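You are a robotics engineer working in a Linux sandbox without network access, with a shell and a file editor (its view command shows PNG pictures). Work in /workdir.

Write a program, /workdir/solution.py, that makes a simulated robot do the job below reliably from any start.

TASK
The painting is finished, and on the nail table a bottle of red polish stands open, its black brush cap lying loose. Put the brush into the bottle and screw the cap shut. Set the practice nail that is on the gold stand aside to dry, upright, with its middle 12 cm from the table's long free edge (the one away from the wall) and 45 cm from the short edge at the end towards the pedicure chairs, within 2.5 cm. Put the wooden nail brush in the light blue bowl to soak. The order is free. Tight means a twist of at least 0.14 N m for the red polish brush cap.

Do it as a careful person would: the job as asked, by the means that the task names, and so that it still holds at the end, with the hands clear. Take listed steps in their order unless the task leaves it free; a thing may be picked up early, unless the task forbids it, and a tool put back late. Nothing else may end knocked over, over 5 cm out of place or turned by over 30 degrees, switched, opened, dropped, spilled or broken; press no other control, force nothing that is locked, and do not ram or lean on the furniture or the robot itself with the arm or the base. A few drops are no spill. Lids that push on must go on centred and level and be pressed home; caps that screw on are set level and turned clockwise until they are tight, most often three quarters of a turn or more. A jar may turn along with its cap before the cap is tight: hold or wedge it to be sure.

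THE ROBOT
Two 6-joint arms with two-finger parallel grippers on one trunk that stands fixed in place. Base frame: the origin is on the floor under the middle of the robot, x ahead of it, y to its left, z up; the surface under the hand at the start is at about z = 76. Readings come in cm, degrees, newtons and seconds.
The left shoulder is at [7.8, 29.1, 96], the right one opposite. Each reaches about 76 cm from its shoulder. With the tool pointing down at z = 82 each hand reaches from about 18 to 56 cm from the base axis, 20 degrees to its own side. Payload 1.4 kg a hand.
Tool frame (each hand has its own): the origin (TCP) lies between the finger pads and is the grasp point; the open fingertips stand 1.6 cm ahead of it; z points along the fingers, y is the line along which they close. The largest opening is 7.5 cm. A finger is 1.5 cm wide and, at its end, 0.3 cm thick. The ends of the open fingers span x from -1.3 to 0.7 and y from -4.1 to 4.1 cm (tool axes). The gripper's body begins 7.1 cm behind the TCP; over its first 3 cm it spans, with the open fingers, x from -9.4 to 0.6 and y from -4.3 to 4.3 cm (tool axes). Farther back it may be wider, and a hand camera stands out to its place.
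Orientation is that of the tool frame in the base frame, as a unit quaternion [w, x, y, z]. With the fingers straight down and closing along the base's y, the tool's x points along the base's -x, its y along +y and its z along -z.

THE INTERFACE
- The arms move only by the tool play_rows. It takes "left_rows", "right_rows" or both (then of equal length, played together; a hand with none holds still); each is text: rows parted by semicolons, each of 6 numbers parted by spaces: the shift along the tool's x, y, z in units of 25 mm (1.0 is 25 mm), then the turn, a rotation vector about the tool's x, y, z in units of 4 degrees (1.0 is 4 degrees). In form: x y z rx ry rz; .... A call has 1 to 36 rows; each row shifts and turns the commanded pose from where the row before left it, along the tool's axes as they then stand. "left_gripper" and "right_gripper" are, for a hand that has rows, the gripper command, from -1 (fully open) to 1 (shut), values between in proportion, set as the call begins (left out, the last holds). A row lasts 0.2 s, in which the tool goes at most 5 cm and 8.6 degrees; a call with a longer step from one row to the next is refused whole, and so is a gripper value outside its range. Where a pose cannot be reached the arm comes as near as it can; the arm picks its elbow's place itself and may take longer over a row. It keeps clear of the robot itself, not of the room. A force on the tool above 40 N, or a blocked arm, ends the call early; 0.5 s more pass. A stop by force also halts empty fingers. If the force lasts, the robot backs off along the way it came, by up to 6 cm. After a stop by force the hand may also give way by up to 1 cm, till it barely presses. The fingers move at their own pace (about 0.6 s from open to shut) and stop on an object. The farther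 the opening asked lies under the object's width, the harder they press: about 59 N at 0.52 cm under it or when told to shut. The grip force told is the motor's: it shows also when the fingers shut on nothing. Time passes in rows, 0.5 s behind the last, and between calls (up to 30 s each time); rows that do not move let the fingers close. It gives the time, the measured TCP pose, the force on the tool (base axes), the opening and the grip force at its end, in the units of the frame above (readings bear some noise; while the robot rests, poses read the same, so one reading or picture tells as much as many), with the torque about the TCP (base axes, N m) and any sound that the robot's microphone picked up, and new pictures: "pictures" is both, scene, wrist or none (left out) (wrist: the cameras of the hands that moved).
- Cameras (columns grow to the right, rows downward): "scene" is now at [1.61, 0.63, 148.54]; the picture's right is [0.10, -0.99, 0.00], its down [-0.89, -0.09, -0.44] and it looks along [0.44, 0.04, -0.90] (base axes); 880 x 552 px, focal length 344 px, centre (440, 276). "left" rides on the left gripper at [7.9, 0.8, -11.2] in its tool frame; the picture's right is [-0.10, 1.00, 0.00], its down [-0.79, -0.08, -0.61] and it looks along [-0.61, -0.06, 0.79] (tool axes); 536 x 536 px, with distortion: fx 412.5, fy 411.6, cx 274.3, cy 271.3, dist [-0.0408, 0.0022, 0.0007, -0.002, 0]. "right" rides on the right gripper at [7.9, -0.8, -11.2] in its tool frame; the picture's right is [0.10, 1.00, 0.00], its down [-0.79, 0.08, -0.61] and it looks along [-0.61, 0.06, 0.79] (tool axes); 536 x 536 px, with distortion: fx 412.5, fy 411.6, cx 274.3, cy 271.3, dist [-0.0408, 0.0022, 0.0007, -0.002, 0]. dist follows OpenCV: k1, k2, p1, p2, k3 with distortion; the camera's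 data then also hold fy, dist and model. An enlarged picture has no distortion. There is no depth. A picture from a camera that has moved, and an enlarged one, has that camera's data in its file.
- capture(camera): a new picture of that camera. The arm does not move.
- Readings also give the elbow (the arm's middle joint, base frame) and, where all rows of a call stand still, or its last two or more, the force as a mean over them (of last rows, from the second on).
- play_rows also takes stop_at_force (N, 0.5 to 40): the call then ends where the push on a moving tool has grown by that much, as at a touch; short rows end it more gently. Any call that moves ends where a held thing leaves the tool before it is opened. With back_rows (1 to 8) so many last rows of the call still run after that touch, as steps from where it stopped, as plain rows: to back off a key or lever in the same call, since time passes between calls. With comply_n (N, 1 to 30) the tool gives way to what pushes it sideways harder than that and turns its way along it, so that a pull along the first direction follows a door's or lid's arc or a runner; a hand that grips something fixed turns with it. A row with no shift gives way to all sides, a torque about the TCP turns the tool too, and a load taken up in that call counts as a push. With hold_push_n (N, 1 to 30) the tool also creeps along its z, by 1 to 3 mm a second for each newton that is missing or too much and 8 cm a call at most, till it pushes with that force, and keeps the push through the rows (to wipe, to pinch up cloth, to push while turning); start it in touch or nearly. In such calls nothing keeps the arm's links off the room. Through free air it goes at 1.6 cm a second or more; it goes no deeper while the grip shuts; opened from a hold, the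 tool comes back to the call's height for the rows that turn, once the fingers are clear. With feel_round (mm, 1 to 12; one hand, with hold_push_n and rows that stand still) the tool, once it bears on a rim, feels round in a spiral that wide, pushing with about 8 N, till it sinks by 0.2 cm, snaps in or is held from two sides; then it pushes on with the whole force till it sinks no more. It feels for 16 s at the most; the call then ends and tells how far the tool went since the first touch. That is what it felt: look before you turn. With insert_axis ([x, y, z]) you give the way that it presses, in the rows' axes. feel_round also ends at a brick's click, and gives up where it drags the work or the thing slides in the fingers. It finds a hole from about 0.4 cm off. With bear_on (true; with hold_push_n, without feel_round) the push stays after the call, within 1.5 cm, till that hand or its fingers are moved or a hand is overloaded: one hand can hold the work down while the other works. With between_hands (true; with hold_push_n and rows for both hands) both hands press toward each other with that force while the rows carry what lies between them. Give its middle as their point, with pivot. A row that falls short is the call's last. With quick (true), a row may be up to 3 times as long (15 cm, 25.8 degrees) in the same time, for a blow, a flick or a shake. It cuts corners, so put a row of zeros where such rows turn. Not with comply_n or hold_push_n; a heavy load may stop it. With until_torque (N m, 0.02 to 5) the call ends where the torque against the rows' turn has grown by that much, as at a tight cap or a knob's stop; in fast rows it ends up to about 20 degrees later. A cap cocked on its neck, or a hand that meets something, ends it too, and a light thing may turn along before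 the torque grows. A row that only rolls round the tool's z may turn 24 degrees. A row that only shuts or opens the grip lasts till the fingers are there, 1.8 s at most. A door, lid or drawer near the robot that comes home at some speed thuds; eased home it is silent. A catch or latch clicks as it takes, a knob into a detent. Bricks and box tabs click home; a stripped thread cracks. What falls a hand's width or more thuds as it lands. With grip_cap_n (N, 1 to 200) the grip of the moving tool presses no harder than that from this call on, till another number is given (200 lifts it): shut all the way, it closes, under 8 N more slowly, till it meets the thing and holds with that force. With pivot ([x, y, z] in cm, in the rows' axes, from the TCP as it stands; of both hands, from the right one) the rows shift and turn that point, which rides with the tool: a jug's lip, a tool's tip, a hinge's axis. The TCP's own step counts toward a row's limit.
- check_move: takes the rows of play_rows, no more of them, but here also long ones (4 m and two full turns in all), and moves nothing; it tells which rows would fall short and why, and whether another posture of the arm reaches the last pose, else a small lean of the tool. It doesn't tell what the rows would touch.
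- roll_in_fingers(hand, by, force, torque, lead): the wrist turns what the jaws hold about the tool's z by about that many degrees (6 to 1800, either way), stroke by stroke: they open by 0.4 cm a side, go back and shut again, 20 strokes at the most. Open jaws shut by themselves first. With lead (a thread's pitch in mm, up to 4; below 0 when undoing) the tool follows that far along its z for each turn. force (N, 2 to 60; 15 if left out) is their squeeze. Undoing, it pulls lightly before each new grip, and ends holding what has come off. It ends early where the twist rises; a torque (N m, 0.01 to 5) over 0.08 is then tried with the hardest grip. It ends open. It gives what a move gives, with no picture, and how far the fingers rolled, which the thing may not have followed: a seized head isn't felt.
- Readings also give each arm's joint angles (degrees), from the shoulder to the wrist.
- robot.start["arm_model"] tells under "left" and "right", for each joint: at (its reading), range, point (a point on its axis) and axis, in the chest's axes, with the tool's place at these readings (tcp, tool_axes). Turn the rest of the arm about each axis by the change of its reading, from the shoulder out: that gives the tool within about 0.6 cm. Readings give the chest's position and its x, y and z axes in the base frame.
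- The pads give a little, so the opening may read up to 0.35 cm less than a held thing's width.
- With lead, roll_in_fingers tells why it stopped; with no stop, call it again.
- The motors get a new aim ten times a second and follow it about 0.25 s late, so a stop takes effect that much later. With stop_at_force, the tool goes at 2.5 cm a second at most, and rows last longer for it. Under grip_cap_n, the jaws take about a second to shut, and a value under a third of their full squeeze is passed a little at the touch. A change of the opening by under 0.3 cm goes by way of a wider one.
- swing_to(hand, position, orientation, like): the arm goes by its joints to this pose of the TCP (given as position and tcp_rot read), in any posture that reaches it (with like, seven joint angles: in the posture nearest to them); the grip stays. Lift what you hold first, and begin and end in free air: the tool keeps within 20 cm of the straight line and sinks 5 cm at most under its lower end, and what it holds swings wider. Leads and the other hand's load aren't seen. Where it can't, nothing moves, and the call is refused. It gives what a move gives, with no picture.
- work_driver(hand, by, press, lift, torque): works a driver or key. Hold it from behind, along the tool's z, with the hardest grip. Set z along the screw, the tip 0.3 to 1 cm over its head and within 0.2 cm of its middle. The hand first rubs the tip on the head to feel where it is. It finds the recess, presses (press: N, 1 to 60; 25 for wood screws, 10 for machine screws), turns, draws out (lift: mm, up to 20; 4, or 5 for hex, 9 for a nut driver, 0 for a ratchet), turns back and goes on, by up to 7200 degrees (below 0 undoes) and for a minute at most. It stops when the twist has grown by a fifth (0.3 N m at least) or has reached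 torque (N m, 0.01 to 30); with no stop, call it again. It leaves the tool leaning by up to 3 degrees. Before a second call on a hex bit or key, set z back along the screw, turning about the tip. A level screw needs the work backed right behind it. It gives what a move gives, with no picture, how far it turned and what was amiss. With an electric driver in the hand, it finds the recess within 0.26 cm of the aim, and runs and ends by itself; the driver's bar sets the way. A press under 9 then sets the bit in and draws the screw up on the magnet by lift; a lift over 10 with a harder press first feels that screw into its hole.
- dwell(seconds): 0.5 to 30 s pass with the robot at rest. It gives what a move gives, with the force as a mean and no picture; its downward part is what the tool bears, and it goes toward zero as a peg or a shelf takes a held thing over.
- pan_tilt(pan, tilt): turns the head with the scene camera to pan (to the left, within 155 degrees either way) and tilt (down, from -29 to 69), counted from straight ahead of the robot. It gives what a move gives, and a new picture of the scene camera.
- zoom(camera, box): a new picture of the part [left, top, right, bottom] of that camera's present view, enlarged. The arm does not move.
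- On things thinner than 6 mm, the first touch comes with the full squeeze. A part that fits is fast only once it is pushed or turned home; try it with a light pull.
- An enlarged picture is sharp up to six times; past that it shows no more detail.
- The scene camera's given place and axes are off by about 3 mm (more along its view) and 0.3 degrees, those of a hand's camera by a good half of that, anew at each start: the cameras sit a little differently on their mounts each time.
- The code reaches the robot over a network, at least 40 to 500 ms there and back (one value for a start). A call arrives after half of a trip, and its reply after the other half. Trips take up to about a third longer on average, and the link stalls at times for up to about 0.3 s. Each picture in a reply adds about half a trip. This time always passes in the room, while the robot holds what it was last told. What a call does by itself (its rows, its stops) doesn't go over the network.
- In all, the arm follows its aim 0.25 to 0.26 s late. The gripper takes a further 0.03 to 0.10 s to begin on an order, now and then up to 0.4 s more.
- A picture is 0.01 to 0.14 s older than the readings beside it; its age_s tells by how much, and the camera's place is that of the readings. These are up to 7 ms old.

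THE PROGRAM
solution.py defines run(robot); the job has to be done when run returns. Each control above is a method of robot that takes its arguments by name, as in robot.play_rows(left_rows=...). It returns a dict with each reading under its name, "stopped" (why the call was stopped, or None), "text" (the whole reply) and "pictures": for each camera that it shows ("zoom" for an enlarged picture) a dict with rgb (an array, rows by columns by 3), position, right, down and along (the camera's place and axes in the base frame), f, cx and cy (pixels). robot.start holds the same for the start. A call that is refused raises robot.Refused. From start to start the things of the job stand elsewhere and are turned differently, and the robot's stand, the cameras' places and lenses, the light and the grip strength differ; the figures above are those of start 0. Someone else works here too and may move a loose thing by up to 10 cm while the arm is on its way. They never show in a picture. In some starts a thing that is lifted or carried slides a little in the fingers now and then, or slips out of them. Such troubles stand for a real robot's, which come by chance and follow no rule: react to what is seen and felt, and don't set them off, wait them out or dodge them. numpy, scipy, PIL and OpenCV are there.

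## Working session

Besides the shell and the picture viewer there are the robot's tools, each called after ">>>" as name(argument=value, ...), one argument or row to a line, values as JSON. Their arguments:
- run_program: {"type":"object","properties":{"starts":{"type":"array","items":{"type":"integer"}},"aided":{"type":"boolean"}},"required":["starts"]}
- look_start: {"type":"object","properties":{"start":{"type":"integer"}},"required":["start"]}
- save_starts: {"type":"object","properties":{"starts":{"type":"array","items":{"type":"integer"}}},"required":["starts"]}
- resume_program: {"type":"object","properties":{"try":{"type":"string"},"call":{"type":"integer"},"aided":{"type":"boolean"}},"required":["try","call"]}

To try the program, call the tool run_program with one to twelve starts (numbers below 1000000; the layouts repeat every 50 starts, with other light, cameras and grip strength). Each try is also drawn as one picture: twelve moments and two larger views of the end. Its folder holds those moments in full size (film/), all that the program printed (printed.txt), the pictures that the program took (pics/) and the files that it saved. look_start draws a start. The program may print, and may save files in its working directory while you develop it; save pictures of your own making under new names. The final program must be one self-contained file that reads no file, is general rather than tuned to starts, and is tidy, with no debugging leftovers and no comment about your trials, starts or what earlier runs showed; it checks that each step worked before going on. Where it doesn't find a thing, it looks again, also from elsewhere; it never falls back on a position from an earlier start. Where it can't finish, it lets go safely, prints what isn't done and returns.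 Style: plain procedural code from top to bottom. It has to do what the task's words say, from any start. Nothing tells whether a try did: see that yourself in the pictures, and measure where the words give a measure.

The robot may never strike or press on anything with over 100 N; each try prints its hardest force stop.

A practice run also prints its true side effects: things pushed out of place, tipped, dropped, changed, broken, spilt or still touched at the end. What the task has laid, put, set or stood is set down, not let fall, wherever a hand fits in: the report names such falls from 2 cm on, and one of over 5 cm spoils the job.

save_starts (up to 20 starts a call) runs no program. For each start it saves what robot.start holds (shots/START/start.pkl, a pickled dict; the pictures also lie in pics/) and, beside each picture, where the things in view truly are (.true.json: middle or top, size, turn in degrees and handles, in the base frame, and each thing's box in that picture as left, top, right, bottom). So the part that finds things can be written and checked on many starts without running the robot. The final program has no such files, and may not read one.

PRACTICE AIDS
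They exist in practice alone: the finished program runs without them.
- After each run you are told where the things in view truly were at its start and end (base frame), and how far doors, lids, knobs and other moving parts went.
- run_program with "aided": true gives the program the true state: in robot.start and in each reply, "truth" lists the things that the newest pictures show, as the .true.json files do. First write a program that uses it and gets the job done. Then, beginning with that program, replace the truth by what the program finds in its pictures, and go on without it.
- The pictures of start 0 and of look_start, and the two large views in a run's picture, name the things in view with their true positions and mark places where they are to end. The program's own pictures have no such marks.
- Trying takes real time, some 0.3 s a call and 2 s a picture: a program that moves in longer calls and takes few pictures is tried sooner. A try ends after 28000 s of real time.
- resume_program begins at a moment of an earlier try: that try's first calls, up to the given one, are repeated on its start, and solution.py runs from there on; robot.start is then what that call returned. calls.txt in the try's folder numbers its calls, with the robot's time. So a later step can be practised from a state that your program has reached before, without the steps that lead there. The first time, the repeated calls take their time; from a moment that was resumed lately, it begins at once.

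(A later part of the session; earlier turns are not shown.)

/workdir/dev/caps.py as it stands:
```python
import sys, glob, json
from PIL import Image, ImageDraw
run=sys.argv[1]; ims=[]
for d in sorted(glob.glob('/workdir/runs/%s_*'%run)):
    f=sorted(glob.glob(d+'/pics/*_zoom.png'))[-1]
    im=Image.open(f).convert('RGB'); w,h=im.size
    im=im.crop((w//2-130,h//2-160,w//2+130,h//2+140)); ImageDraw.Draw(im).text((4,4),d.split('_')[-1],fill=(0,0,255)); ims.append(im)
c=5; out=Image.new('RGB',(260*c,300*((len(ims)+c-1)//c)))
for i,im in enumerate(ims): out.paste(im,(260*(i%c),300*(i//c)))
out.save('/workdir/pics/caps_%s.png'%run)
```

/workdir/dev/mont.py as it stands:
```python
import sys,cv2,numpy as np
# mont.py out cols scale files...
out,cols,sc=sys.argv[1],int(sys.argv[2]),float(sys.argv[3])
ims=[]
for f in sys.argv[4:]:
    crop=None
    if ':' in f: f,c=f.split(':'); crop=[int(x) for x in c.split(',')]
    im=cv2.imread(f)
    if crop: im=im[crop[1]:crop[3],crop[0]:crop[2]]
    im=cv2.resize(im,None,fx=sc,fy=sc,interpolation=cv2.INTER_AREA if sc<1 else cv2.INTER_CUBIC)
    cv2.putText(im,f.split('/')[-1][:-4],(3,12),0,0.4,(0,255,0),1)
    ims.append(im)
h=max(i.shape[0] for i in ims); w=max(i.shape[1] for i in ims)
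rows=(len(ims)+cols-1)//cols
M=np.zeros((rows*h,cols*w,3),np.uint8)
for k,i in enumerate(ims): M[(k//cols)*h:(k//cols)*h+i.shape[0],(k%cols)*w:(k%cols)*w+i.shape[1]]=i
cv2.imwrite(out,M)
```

View /workdir/pics/caps_075.png

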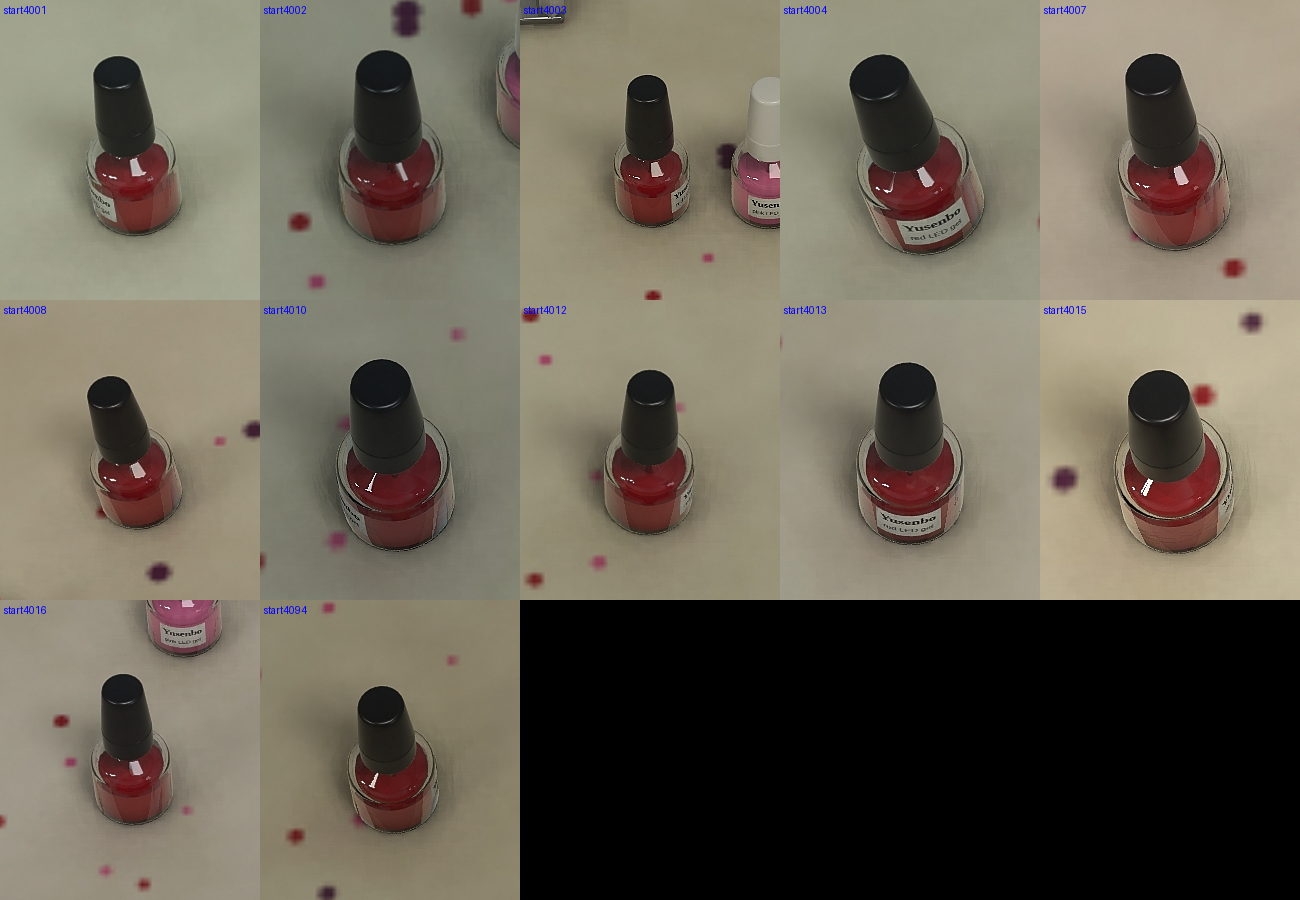

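>>> run_program(
  starts=[4017,4021,4023,4024,4026,4028,4030,4031,4061,4069,4070,4075],
)

```text
start 4017: the program ran to its end; ended at 469 s after 314 calls; force stops 0; side effects: none; picture: runs/076_start4017/film.png
truly, at the start (base frame, cm): red polish middle [43.8, -1.2, 78.4], turned -79.0 degrees; practice nail on the gold stand middle [59.4, -7.8, 77.3], turned -46.0 degrees; nail table top [70.5, -7.5, 76.0], turned 0.0 degrees; nail brush middle [57.1, 18.8, 77.7], turned 26.0 degrees; soak bowl middle [38.2, -25.8, 78.8], turned -92.0 degrees; red polish brush cap middle [50.3, -10.1, 77.1], turned 0.0 degrees; pink polish brush cap middle [65.0, 0.0, 80.2], turned -90.0 degrees
truly, at the end (base frame, cm): red polish middle [44.5, -0.8, 78.4], turned -93.0 degrees; practice nail on the gold stand middle [45.1, 19.8, 77.3], turned -2.0 degrees; nail table top [70.5, -7.5, 76.0], turned 0.0 degrees; nail brush middle [38.0, -25.9, 79.4], turned -8.0 degrees; soak bowl middle [38.2, -25.8, 78.8], turned -92.0 degrees
truly, parts that move: nail lamp key slides from 0 (shut) to 2 (open) mm: -0 at the start, -0 to -0 on the way, -0 at the end
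The cap is tight after 375 degrees, at 0.71 N m.
All three jobs are done.

start 4021: the program ran to its end; ended at 517 s after 340 calls; force stops 0; side effects: none; picture: runs/076_start4021/film.png
truly, at the start (base frame, cm): red polish middle [40.0, 3.1, 78.4], turned -153.0 degrees; practice nail on the gold stand middle [59.1, -12.0, 77.3], turned 52.0 degrees; nail table top [65.5, -7.5, 76.0], turned 0.0 degrees; nail brush middle [67.2, 2.2, 77.7], turned -97.0 degrees; soak bowl middle [35.7, -22.1, 78.8], turned 30.0 degrees; red polish brush cap middle [45.3, -10.1, 77.1], turned 0.0 degrees; pink polish brush cap middle [60.0, 0.0, 80.2], turned -90.0 degrees; practice nail on the grey stand middle [59.7, -23.5, 77.3], turned 0.0 degrees; pink polish middle [60.0, 0.0, 78.4], turned -90.0 degrees; coral polish brush cap middle [66.0, -7.0, 80.2], turned -70.0 degrees; coral polish middle [66.0, -7.0, 78.4], turned -70.0 degrees
truly, at the end (base frame, cm): red polish middle [40.9, 3.4, 78.4], turned -154.0 degrees; practice nail on the gold stand middle [39.7, 20.2, 77.3], turned 60.0 degrees; nail table top [65.5, -7.5, 76.0], turned 0.0 degrees; nail brush middle [35.8, -22.2, 79.4], turned -174.0 degrees; soak bowl middle [35.7, -22.1, 78.8], turned 30.0 degrees
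truly, parts that move: nail lamp key slides from 0 (shut) to 2 (open) mm: -0 at the start, -0 to -0 on the way, -0 at the end
The cap is tight after 370 degrees, at 0.62 N m.
All three jobs are done.

start 4023: the program ran to its end; ended at 521 s after 356 calls; force stops 0; side effects: none; picture: runs/076_start4023/film.png
truly, at the start (base frame, cm): red polish middle [46.3, 15.2, 78.4], turned 154.0 degrees; practice nail on the gold stand middle [61.3, -4.3, 77.3], turned -40.0 degrees; nail table top [70.5, -2.5, 76.0], turned 0.0 degrees; nail brush middle [61.6, 32.1, 77.7], turned 89.0 degrees; soak bowl middle [44.3, -26.1, 78.8], turned 82.0 degrees; red polish brush cap middle [50.3, -5.1, 77.1], turned 0.0 degrees; pink polish brush cap middle [65.0, 5.0, 80.2], turned -90.0 degrees
truly, at the end (base frame, cm): red polish middle [46.4, 15.8, 78.4], turned 148.0 degrees; practice nail on the gold stand middle [44.9, 25.1, 77.3], turned -97.0 degrees; nail table top [70.5, -2.5, 76.0], turned 0.0 degrees; nail brush middle [44.2, -25.9, 79.4], turned 28.0 degrees; soak bowl middle [44.3, -26.1, 78.8], turned 82.0 degrees
truly, parts that move: nail lamp key slides from 0 (shut) to 2 (open) mm: -0 at the start, -0 to -0 on the way, -0 at the end; massage lotion pump slides from 0 (shut) to 13 (open) mm: -0 at the start, -0 to -0 on the way, -0 at the end
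Setback in screwing the red polish shut: the fingers have not got hold of the cap.
The cap is tight after 375 degrees, at 0.57 N m.
All three jobs are done.

start 4024: the program ran to its end; ended at 693 s after 401 calls; force stops 0; side effects: none; picture: runs/076_start4024/film.png
truly, at the start (base frame, cm): red polish middle [58.7, 18.3, 78.4], turned -118.0 degrees; practice nail on the gold stand middle [59.9, -5.8, 77.3], turned -40.0 degrees; nail table top [70.5, -7.5, 76.0], turned 0.0 degrees; nail brush middle [66.7, 12.9, 77.7], turned 109.0 degrees; soak bowl middle [47.4, -23.0, 78.8], turned 46.0 degrees; red polish brush cap middle [50.3, -10.1, 77.1], turned 0.0 degrees; pink polish brush cap middle [65.0, 0.0, 80.2], turned -90.0 degrees; practice nail on the grey stand middle [64.7, -23.5, 77.3], turned 0.0 degrees; pink polish middle [65.0, 0.0, 78.4], turned -90.0 degrees; coral polish brush cap middle [71.0, -7.0, 80.2], turned -70.0 degrees
truly, at the end (base frame, cm): red polish middle [59.2, 18.0, 78.4], turned -119.0 degrees; practice nail on the gold stand middle [45.0, 20.0, 77.3], turned -12.0 degrees; nail table top [70.5, -7.5, 76.0], turned 0.0 degrees; nail brush middle [47.3, -22.9, 79.4], turned -33.0 degrees; soak bowl middle [47.4, -23.0, 78.8], turned 46.0 degrees
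truly, parts that move: nail lamp key slides from 0 (shut) to 2 (open) mm: -0 at the start, -0 to -0 on the way, -0 at the end
The cap is tight after 365 degrees, at 0.70 N m.
Setback in screwing the red polish shut: the left arm stopped short (out of reach).
All three jobs are done.

start 4026: the program ran to its end; ended at 489 s after 331 calls; force stops 0; side effects: none; picture: runs/076_start4026/film.png
truly, at the start (base frame, cm): red polish middle [44.7, 10.0, 78.4], turned -17.0 degrees; practice nail on the gold stand middle [62.5, -0.9, 77.3], turned 23.0 degrees; nail table top [70.5, -2.5, 76.0], turned 0.0 degrees; nail brush middle [55.2, 20.6, 77.7], turned -166.0 degrees; soak bowl middle [45.6, -25.3, 78.8], turned -78.0 degrees; red polish brush cap middle [50.3, -5.1, 77.1], turned 0.0 degrees; pink polish brush cap middle [65.0, 5.0, 80.2], turned -90.0 degrees; pink polish middle [65.0, 5.0, 78.4], turned -90.0 degrees
truly, at the end (base frame, cm): red polish middle [45.2, 10.2, 78.4], turned -18.0 degrees; practice nail on the gold stand middle [45.1, 24.2, 77.3], turned 19.0 degrees; nail table top [70.5, -2.5, 76.0], turned 0.0 degrees; nail brush middle [45.8, -25.3, 79.4], turned 172.0 degrees; soak bowl middle [45.6, -25.3, 78.8], turned -78.0 degrees
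truly, parts that move: nail lamp key slides from 0 (shut) to 2 (open) mm: -0 at the start, -0 to -0 on the way, -0 at the end
The cap is tight after 370 degrees, at 0.69 N m.
All three jobs are done.

start 4028: the program ran to its end; ended at 483 s after 286 calls; force stops 0; side effects: none; picture: runs/076_start4028/film.png
truly, at the start (base frame, cm): red polish middle [33.9, -6.3, 78.4], turned 85.0 degrees; practice nail on the gold stand middle [55.9, -21.6, 77.3], turned -172.0 degrees; nail table top [60.5, -12.5, 76.0], turned 0.0 degrees; nail brush middle [63.1, -3.1, 77.7], turned -10.0 degrees; soak bowl middle [40.2, -39.6, 78.8], turned -28.0 degrees; red polish brush cap middle [40.3, -15.1, 77.1], turned 0.0 degrees; practice nail on the grey stand middle [54.7, -28.5, 77.3], turned 0.0 degrees; pink polish brush cap middle [55.0, -5.0, 80.2], turned -90.0 degrees; coral polish brush cap middle [61.0, -12.0, 80.2], turned -70.0 degrees; practice nail on the black stand middle [55.9, -36.0, 77.3], turned 0.0 degrees; pink polish middle [55.0, -5.0, 78.4], turned -90.0 degrees; coral polish middle [61.0, -12.0, 78.4], turned -70.0 degrees; practice nail on the green stand middle [65.0, -25.0, 77.3], turned 0.0 degrees; practice nail on the blue stand middle [67.0, -34.0, 77.3], turned 0.0 degrees
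truly, at the end (base frame, cm): red polish middle [34.1, -5.9, 78.4], turned 77.0 degrees; practice nail on the gold stand middle [35.3, 14.8, 77.3], turned 162.0 degrees; nail table top [60.5, -12.5, 76.0], turned 0.0 degrees; nail brush middle [40.2, -39.4, 79.4], turned 30.0 degrees; soak bowl middle [40.2, -39.6, 78.8], turned -29.0 degrees
truly, parts that move: nail lamp key slides from 0 (shut) to 2 (open) mm: -0 at the start, -0 to -0 on the way, -0 at the end
The cap is tight after 380 degrees, at 0.62 N m.
All three jobs are done.

start 4030: the program ran to its end; ended at 623 s after 335 calls; force stops 0; side effects: none; picture: runs/076_start4030/film.png
truly, at the start (base frame, cm): red polish middle [35.4, 16.3, 78.4], turned -131.0 degrees; practice nail on the gold stand middle [63.5, -0.6, 77.3], turned 69.0 degrees; nail table top [65.8, 12.7, 76.0], turned 45.0 degrees; nail brush middle [50.4, 28.3, 77.7], turned -105.0 degrees; soak bowl middle [58.8, -24.5, 78.8], turned 44.0 degrees; red polish brush cap middle [53.3, -3.4, 77.1], turned 45.0 degrees; pink polish brush cap middle [56.6, 14.1, 80.2], turned -45.0 degrees; pink polish middle [56.6, 14.1, 78.4], turned -45.0 degrees; nail lamp key middle [53.7, 39.6, 85.9], slid to -0.0 (shut 0.0, open 0.2)
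truly, at the end (base frame, cm): red polish middle [35.6, 16.3, 78.4], turned -157.0 degrees; practice nail on the gold stand middle [28.9, 13.9, 77.3], turned 120.0 degrees; nail table top [65.8, 12.7, 76.0], turned 45.0 degrees; nail brush middle [58.7, -24.4, 79.4], turned 171.0 degrees; soak bowl middle [58.8, -24.5, 78.8], turned 44.0 degrees
truly, parts that move: nail lamp key slides from 0 (shut) to 2 (open) mm: -0 at the start, -0 to -0 on the way, -0 at the end; massage lotion pump slides from 0 (shut) to 13 (open) mm: -0 at the start, -0 to -0 on the way, -0 at the end; dial turns from 0 (shut) to 355 (open) degrees: 0 at the start, 0 to 0 on the way, 0 at the end
The cap is tight after 402 degrees, at 0.71 N m.
All three jobs are done.

start 4031: the program ran to its end; ended at 758 s after 478 calls; force stops 0; side effects: none; picture: runs/076_start4031/film.png
truly, at the start (base frame, cm): red polish middle [44.1, 15.6, 78.4], turned 165.0 degrees; practice nail on the gold stand middle [52.6, 5.2, 77.3], turned -75.0 degrees; nail table top [65.8, 12.7, 76.0], turned 45.0 degrees; nail brush middle [51.3, 21.6, 77.7], turned 86.0 degrees; soak bowl middle [61.4, -17.8, 78.8], turned 72.0 degrees; pink polish brush cap middle [56.6, 14.1, 80.2], turned -45.0 degrees; pink polish middle [56.6, 14.1, 78.4], turned -45.0 degrees; nail lamp middle [56.6, 42.4, 80.8], turned 45.0 degrees; red polish brush cap middle [53.3, -3.4, 77.1], turned 45.0 degrees; coral polish brush cap middle [65.8, 13.4, 80.2], turned -25.0 degrees; yellow hand towel middle [28.7, 54.4, 76.3], its own corners [[28.3, 32.9, 76.3], [48.7, 52.5, 76.3], [29.5, 73.9, 76.3], [9.1, 54.3, 76.3]], 100% lying open; coral polish middle [65.8, 13.4, 78.4], turned -25.0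 degrees
truly, at the end (base frame, cm): red polish middle [44.7, 15.4, 78.4], turned -8.0 degrees; practice nail on the gold stand middle [28.6, 14.0, 77.3], turned -166.0 degrees; nail table top [65.8, 12.7, 76.0], turned 45.0 degrees; nail brush middle [63.0, -22.5, 79.3], turned 31.0 degrees; soak bowl middle [63.3, -22.5, 78.8], turned 72.0 degrees
truly, parts that move: nail lamp key slides from 0 (shut) to 2 (open) mm: -0 at the start, -0 to -0 on the way, -0 at the end; massage lotion pump slides from 0 (shut) to 13 (open) mm: -0 at the start, -0 to -0 on the way, -0 at the end; dial turns from 0 (shut) to 355 (open) degrees: 0 at the start, 0 to 0 on the way, 0 at the end
Setback in screwing the red polish shut: the bowl is no longer where it was.
The cap is tight after 530 degrees, at 0.57 N m.
All three jobs are done.

start 4061: the program ran to its end; ended at 592 s after 382 calls; force stops 0; side effects: none; picture: runs/076_start4061/film.png
truly, at the start (base frame, cm): red polish middle [40.7, 17.9, 78.4], turned -7.0 degrees; practice nail on the gold stand middle [56.1, 4.4, 77.3], turned 132.0 degrees; nail table top [65.8, 12.7, 76.0], turned 45.0 degrees; nail brush middle [33.7, 29.5, 77.7], turned 12.0 degrees; soak bowl middle [60.9, -22.9, 78.8], turned -10.0 degrees; pink polish brush cap middle [56.6, 14.1, 80.2], turned -45.0 degrees; pink polish middle [56.6, 14.1, 78.4], turned -45.0 degrees; red polish brush cap middle [53.3, -3.4, 77.1], turned 45.0 degrees; nail lamp middle [56.6, 42.4, 80.8], turned 45.0 degrees; yellow hand towel middle [28.7, 54.4, 76.3], its own corners [[28.3, 32.9, 76.3], [48.7, 52.5, 76.3], [29.5, 73.9, 76.3], [9.1, 54.3, 76.3]], 100% lying open; coral polish brush cap middle [65.8, 13.4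, 80.2], turned -25.0 degrees; coral polish middle [65.8, 13.4, 78.4], turned -25.0 degrees
truly, at the end (base frame, cm): red polish middle [40.6, 18.2, 78.4], turned -16.0 degrees; practice nail on the gold stand middle [28.7, 13.8, 77.3], turned 31.0 degrees; nail table top [65.8, 12.7, 76.0], turned 45.0 degrees; nail brush middle [61.2, -22.8, 79.4], turned 173.0 degrees; soak bowl middle [60.9, -22.9, 78.8], turned -10.0 degrees
truly, parts that move: nail lamp key slides from 0 (shut) to 2 (open) mm: -0 at the start, -0 to -0 on the way, -0 at the end; massage lotion pump slides from 0 (shut) to 13 (open) mm: -0 at the start, -0 to -0 on the way, -0 at the end; dial turns from 0 (shut) to 355 (open) degrees: 0 at the start, 0 to 0 on the way, 0 at the end
The cap is tight after 385 degrees, at 0.64 N m.
All three jobs are done.

start 4069: the program ran to its end; ended at 808 s after 483 calls; force stops 0; side effects: none; picture: runs/076_start4069/film.png
truly, at the start (base frame, cm): red polish middle [35.2, -38.7, 78.4], turned -43.0 degrees; practice nail on the gold stand middle [29.3, -40.9, 77.3], turned -150.0 degrees; nail table top [41.0, -51.6, 76.0], turned -45.0 degrees; nail brush middle [60.7, -22.1, 77.7], turned -66.0 degrees; soak bowl middle [6.2, -51.1, 78.8], turned 43.0 degrees; pink polish brush cap middle [42.4, -42.4, 80.2], turned -135.0 degrees; red polish brush cap middle [24.9, -39.2, 77.1], turned -45.0 degrees; coral polish brush cap middle [41.7, -51.6, 80.2], turned -115.0 degrees; pink polish middle [42.4, -42.4, 78.4], turned -135.0 degrees; coral polish middle [41.7, -51.6, 78.4], turned -115.0 degrees; practice nail on the grey stand middle [25.6, -58.8, 77.3], turned -45.0 degrees; practice nail on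 the green stand middle [35.4, -63.6, 77.3], turned -45.0 degrees; white buffer block middle [54.4, -58.7, 77.2], turned -20.0 degrees; black emery board middle [44.5, -70.0, 76.2], turned 39.0 degrees; nail lamp key middle [67.9, -39.6, 85.9], slid to -0.0 (shut 0.0, open 0.2)
truly, at the end (base frame, cm): red polish middle [36.2, -38.7, 78.4], turned -32.0 degrees; practice nail on the gold stand middle [42.5, -14.0, 77.3], turned -111.0 degrees; nail table top [41.0, -51.6, 76.0], turned -45.0 degrees; nail brush middle [6.5, -51.2, 79.3], turned -22.0 degrees; soak bowl middle [6.2, -51.1, 78.8], turned 43.0 degrees
truly, parts that move: nail lamp key slides from 0 (shut) to 2 (open) mm: -0 at the start, -0 to -0 on the way, -0 at the end; sanitiser spray trigger turns from 0 (shut) to 20 (open) degrees: -0 at the start, -0 to -0 on the way, -0 at the end; massage lotion pump slides from 0 (shut) to 13 (open) mm: -0 at the start, -0 to -0 on the way, -0 at the end
The cap is tight after 377 degrees, at 0.64 N m.
Setback in putting the nail brush in the bowl: the brush is no longer where it was.
Setback in setting the practice nail aside: the right arm stopped short (stopped in row 14 (right hand): the held thing left the tool).
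All three jobs are done.

start 4070: the program ran to its end; ended at 804 s after 461 calls; force stops 0; side effects: none; picture: runs/076_start4070/film.png
truly, at the start (base frame, cm): red polish middle [40.7, -24.2, 78.4], turned -141.0 degrees; nail brush middle [57.5, -20.6, 77.7], turned 83.0 degrees; soak bowl middle [5.8, -50.2, 78.8], turned -149.0 degrees; pink polish brush cap middle [42.4, -42.4, 80.2], turned -135.0 degrees; pink polish middle [42.4, -42.4, 78.4], turned -135.0 degrees; red polish brush cap middle [24.9, -39.2, 77.1], turned -45.0 degrees; practice nail on the grey stand middle [25.6, -58.8, 77.3], turned -45.0 degrees; nail lamp middle [70.7, -42.4, 80.8], turned -45.0 degrees; practice nail on the black stand middle [21.1, -65.0, 77.3], turned -45.0 degrees; practice nail on the blue stand middle [30.4, -71.4, 77.3], turned -45.0 degrees
truly, at the end (base frame, cm): red polish middle [41.9, -24.3, 78.4], turned -147.0 degrees; practice nail on the gold stand middle [42.7, -13.6, 77.3], turned -39.0 degrees; nail table top [41.0, -51.6, 76.0], turned -45.0 degrees; nail brush middle [5.8, -50.1, 79.3], turned -9.0 degrees; soak bowl middle [5.8, -50.2, 78.8], turned -149.0 degrees
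truly, parts that move: sanitiser spray trigger turns from 0 (shut) to 20 (open) degrees: -0 at the start, -0 to -0 on the way, -0 at the end; nail lamp key slides from 0 (shut) to 2 (open) mm: -0 at the start, -0 to -0 on the way, -0 at the end; massage lotion pump slides from 0 (shut) to 13 (open) mm: -0 at the start, -0 to -0 on the way, -0 at the end
The cap is tight after 365 degrees, at 0.61 N m.
Setback in putting the nail brush in the bowl: the brush is not where it was seen.
Setback in putting the nail brush in the bowl: the right arm stopped short (out of reach).
Setback in setting the practice nail aside: the stand is not where it was seen.
All three jobs are done.

start 4075: the program ran to its end; ended at 434 s after 291 calls; force stops 0; side effects: none; picture: runs/076_start4075/film.png
truly, at the start (base frame, cm): red polish middle [34.3, 1.4, 78.4], turned -25.0 degrees; practice nail on the gold stand middle [51.5, -7.3, 77.3], turned -88.0 degrees; nail table top [60.5, -7.5, 76.0], turned 0.0 degrees; nail brush middle [41.1, 13.1, 77.7], turned 96.0 degrees; soak bowl middle [42.0, -30.2, 78.8], turned 7.0 degrees; red polish brush cap middle [40.3, -10.1, 77.1], turned 0.0 degrees; pink polish brush cap middle [55.0, 0.0, 80.2], turned -90.0 degrees; practice nail on the grey stand middle [54.7, -23.5, 77.3], turned 0.0 degrees; pink polish middle [55.0, 0.0, 78.4], turned -90.0 degrees; coral polish brush cap middle [61.0, -7.0, 80.2], turned -70.0 degrees; coral polish middle [61.0, -7.0, 78.4], turned -70.0 degrees; practice nail on the black stand middle [55.9, -31.0, 77.3], turned 0.0 degrees; practice nail on the green stand middle [65.0, -20.0, 77.3], turned 0.0 degrees
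truly, at the end (base frame, cm): red polish middle [35.3, 2.0, 78.4], turned -38.0 degrees; practice nail on the gold stand middle [35.2, 20.2, 77.3], turned -61.0 degrees; nail table top [60.5, -7.5, 76.0], turned 0.0 degrees; nail brush middle [42.0, -29.9, 79.4], turned 60.0 degrees; soak bowl middle [42.0, -30.2, 78.8], turned 5.0 degrees
truly, parts that move: nail lamp key slides from 0 (shut) to 2 (open) mm: -0 at the start, -0 to -0 on the way, -0 at the end
The cap is tight after 380 degrees, at 0.57 N m.
All three jobs are done.
```

```bash
cd /workdir && python3 dev/caps.py 076
```

```text
(no output)
```

View /workdir/pics/caps_076.png

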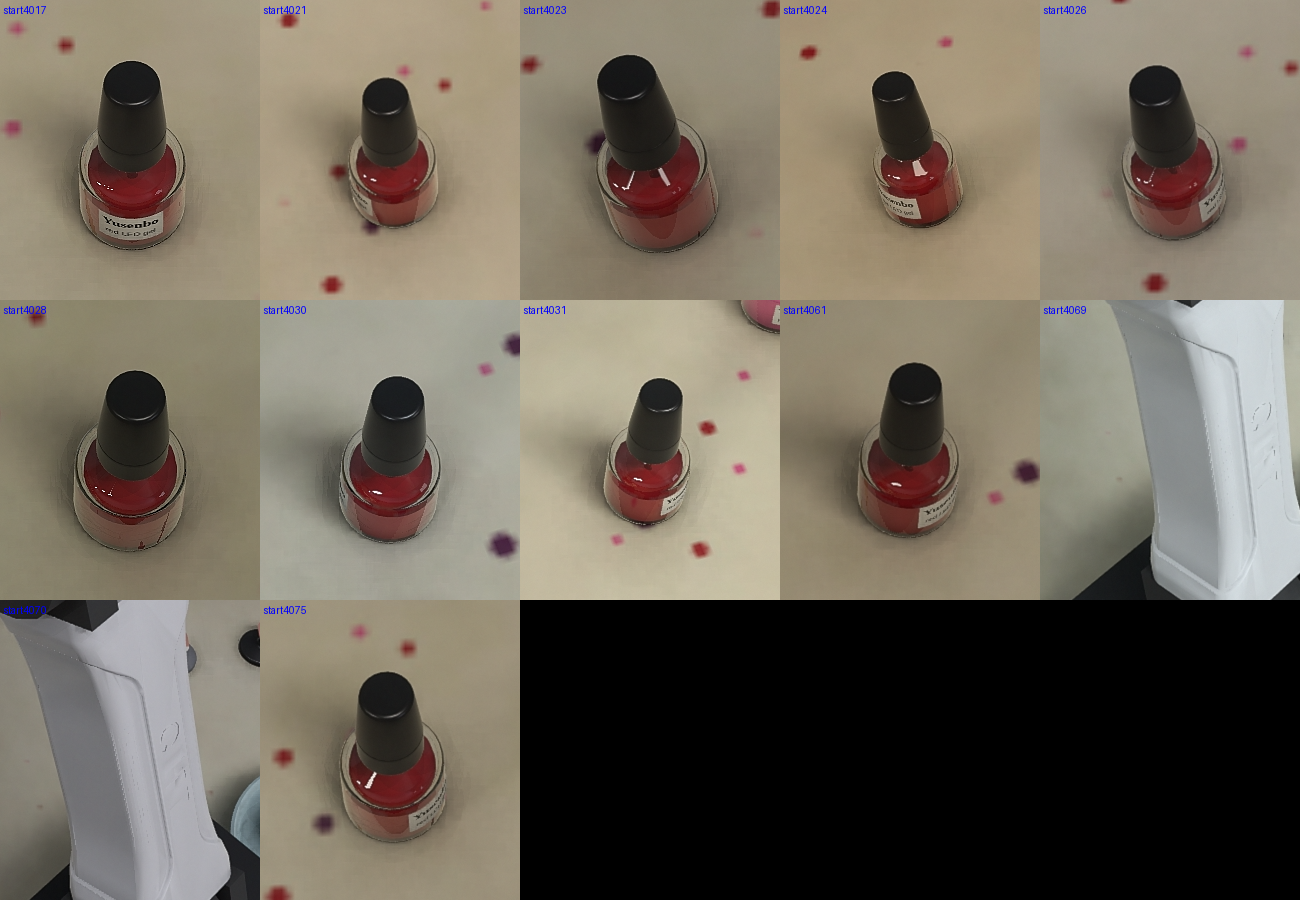

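```bash
cd /workdir && cat dev/caps.py; ls runs/076_start4069/pics/*.png | tail -14; ls runs/076_start4070/pics/*.png | tail -14; ls runs/076_start4069/film
```

```text
import sys, glob, json
from PIL import Image, ImageDraw
run=sys.argv[1]; ims=[]
for d in sorted(glob.glob('/workdir/runs/%s_*'%run)):
    f=sorted(glob.glob(d+'/pics/*_zoom.png'))[-1]
    im=Image.open(f).convert('RGB'); w,h=im.size
    im=im.crop((w//2-130,h//2-160,w//2+130,h//2+140)); ImageDraw.Draw(im).text((4,4),d.split('_')[-1],fill=(0,0,255)); ims.append(im)
c=5; out=Image.new('RGB',(260*c,300*((len(ims)+c-1)//c)))
for i,im in enumerate(ims): out.paste(im,(260*(i%c),300*(i//c)))
out.save('/workdir/pics/caps_%s.png'%run)
runs/076_start4069/pics/486_right.png
runs/076_start4069/pics/492_scene.png
runs/076_start4069/pics/493_right.png
runs/076_start4069/pics/501_scene.png
runs/076_start4069/pics/502_zoom.png
runs/076_start4069/pics/503_zoom.png
runs/076_start4069/pics/504_zoom.png
runs/076_start4069/pics/505_zoom.png
runs/076_start4069/pics/506_zoom.png
runs/076_start4069/pics/509_scene.png
runs/076_start4069/pics/510_zoom.png
runs/076_start4069/pics/511_zoom.png
runs/076_start4069/pics/512_zoom.png
runs/076_start4069/pics/513_zoom.png
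runs/076_start4070/pics/464_right.png
runs/076_start4070/pics/470_scene.png
runs/076_start4070/pics/471_right.png
runs/076_start4070/pics/479_scene.png
runs/076_start4070/pics/480_zoom.png
runs/076_start4070/pics/481_zoom.png
runs/076_start4070/pics/482_zoom.png
runs/076_start4070/pics/483_zoom.png
runs/076_start4070/pics/484_zoom.png
runs/076_start4070/pics/487_scene.png
runs/076_start4070/pics/488_zoom.png
runs/076_start4070/pics/489_zoom.png
runs/076_start4070/pics/490_zoom.png
runs/076_start4070/pics/491_zoom.png
00_0s.png
01_40s.png
02_135s.png
03_228s.png
04_332s.png
05_435s.png
06_565s.png
07_642s.png
08_689s.png
09_727s.png
10_770s.png
11_808s.png
```

```bash
cd /workdir && python3 dev/mont.py pics/end_076.png 4 0.5 runs/076_start4069/pics/501_scene.png runs/076_start4069/pics/506_zoom.png runs/076_start4069/pics/509_scene.png runs/076_start4069/film/11_808s.png runs/076_start4070/pics/479_scene.png runs/076_start4070/pics/484_zoom.png runs/076_start4070/pics/487_scene.png runs/076_start4070/film/11_*.png; ls -la pics/end_076.png
```

```text
-rw-r--r-- 1 agent agent 1043012 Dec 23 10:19 pics/end_076.png
```

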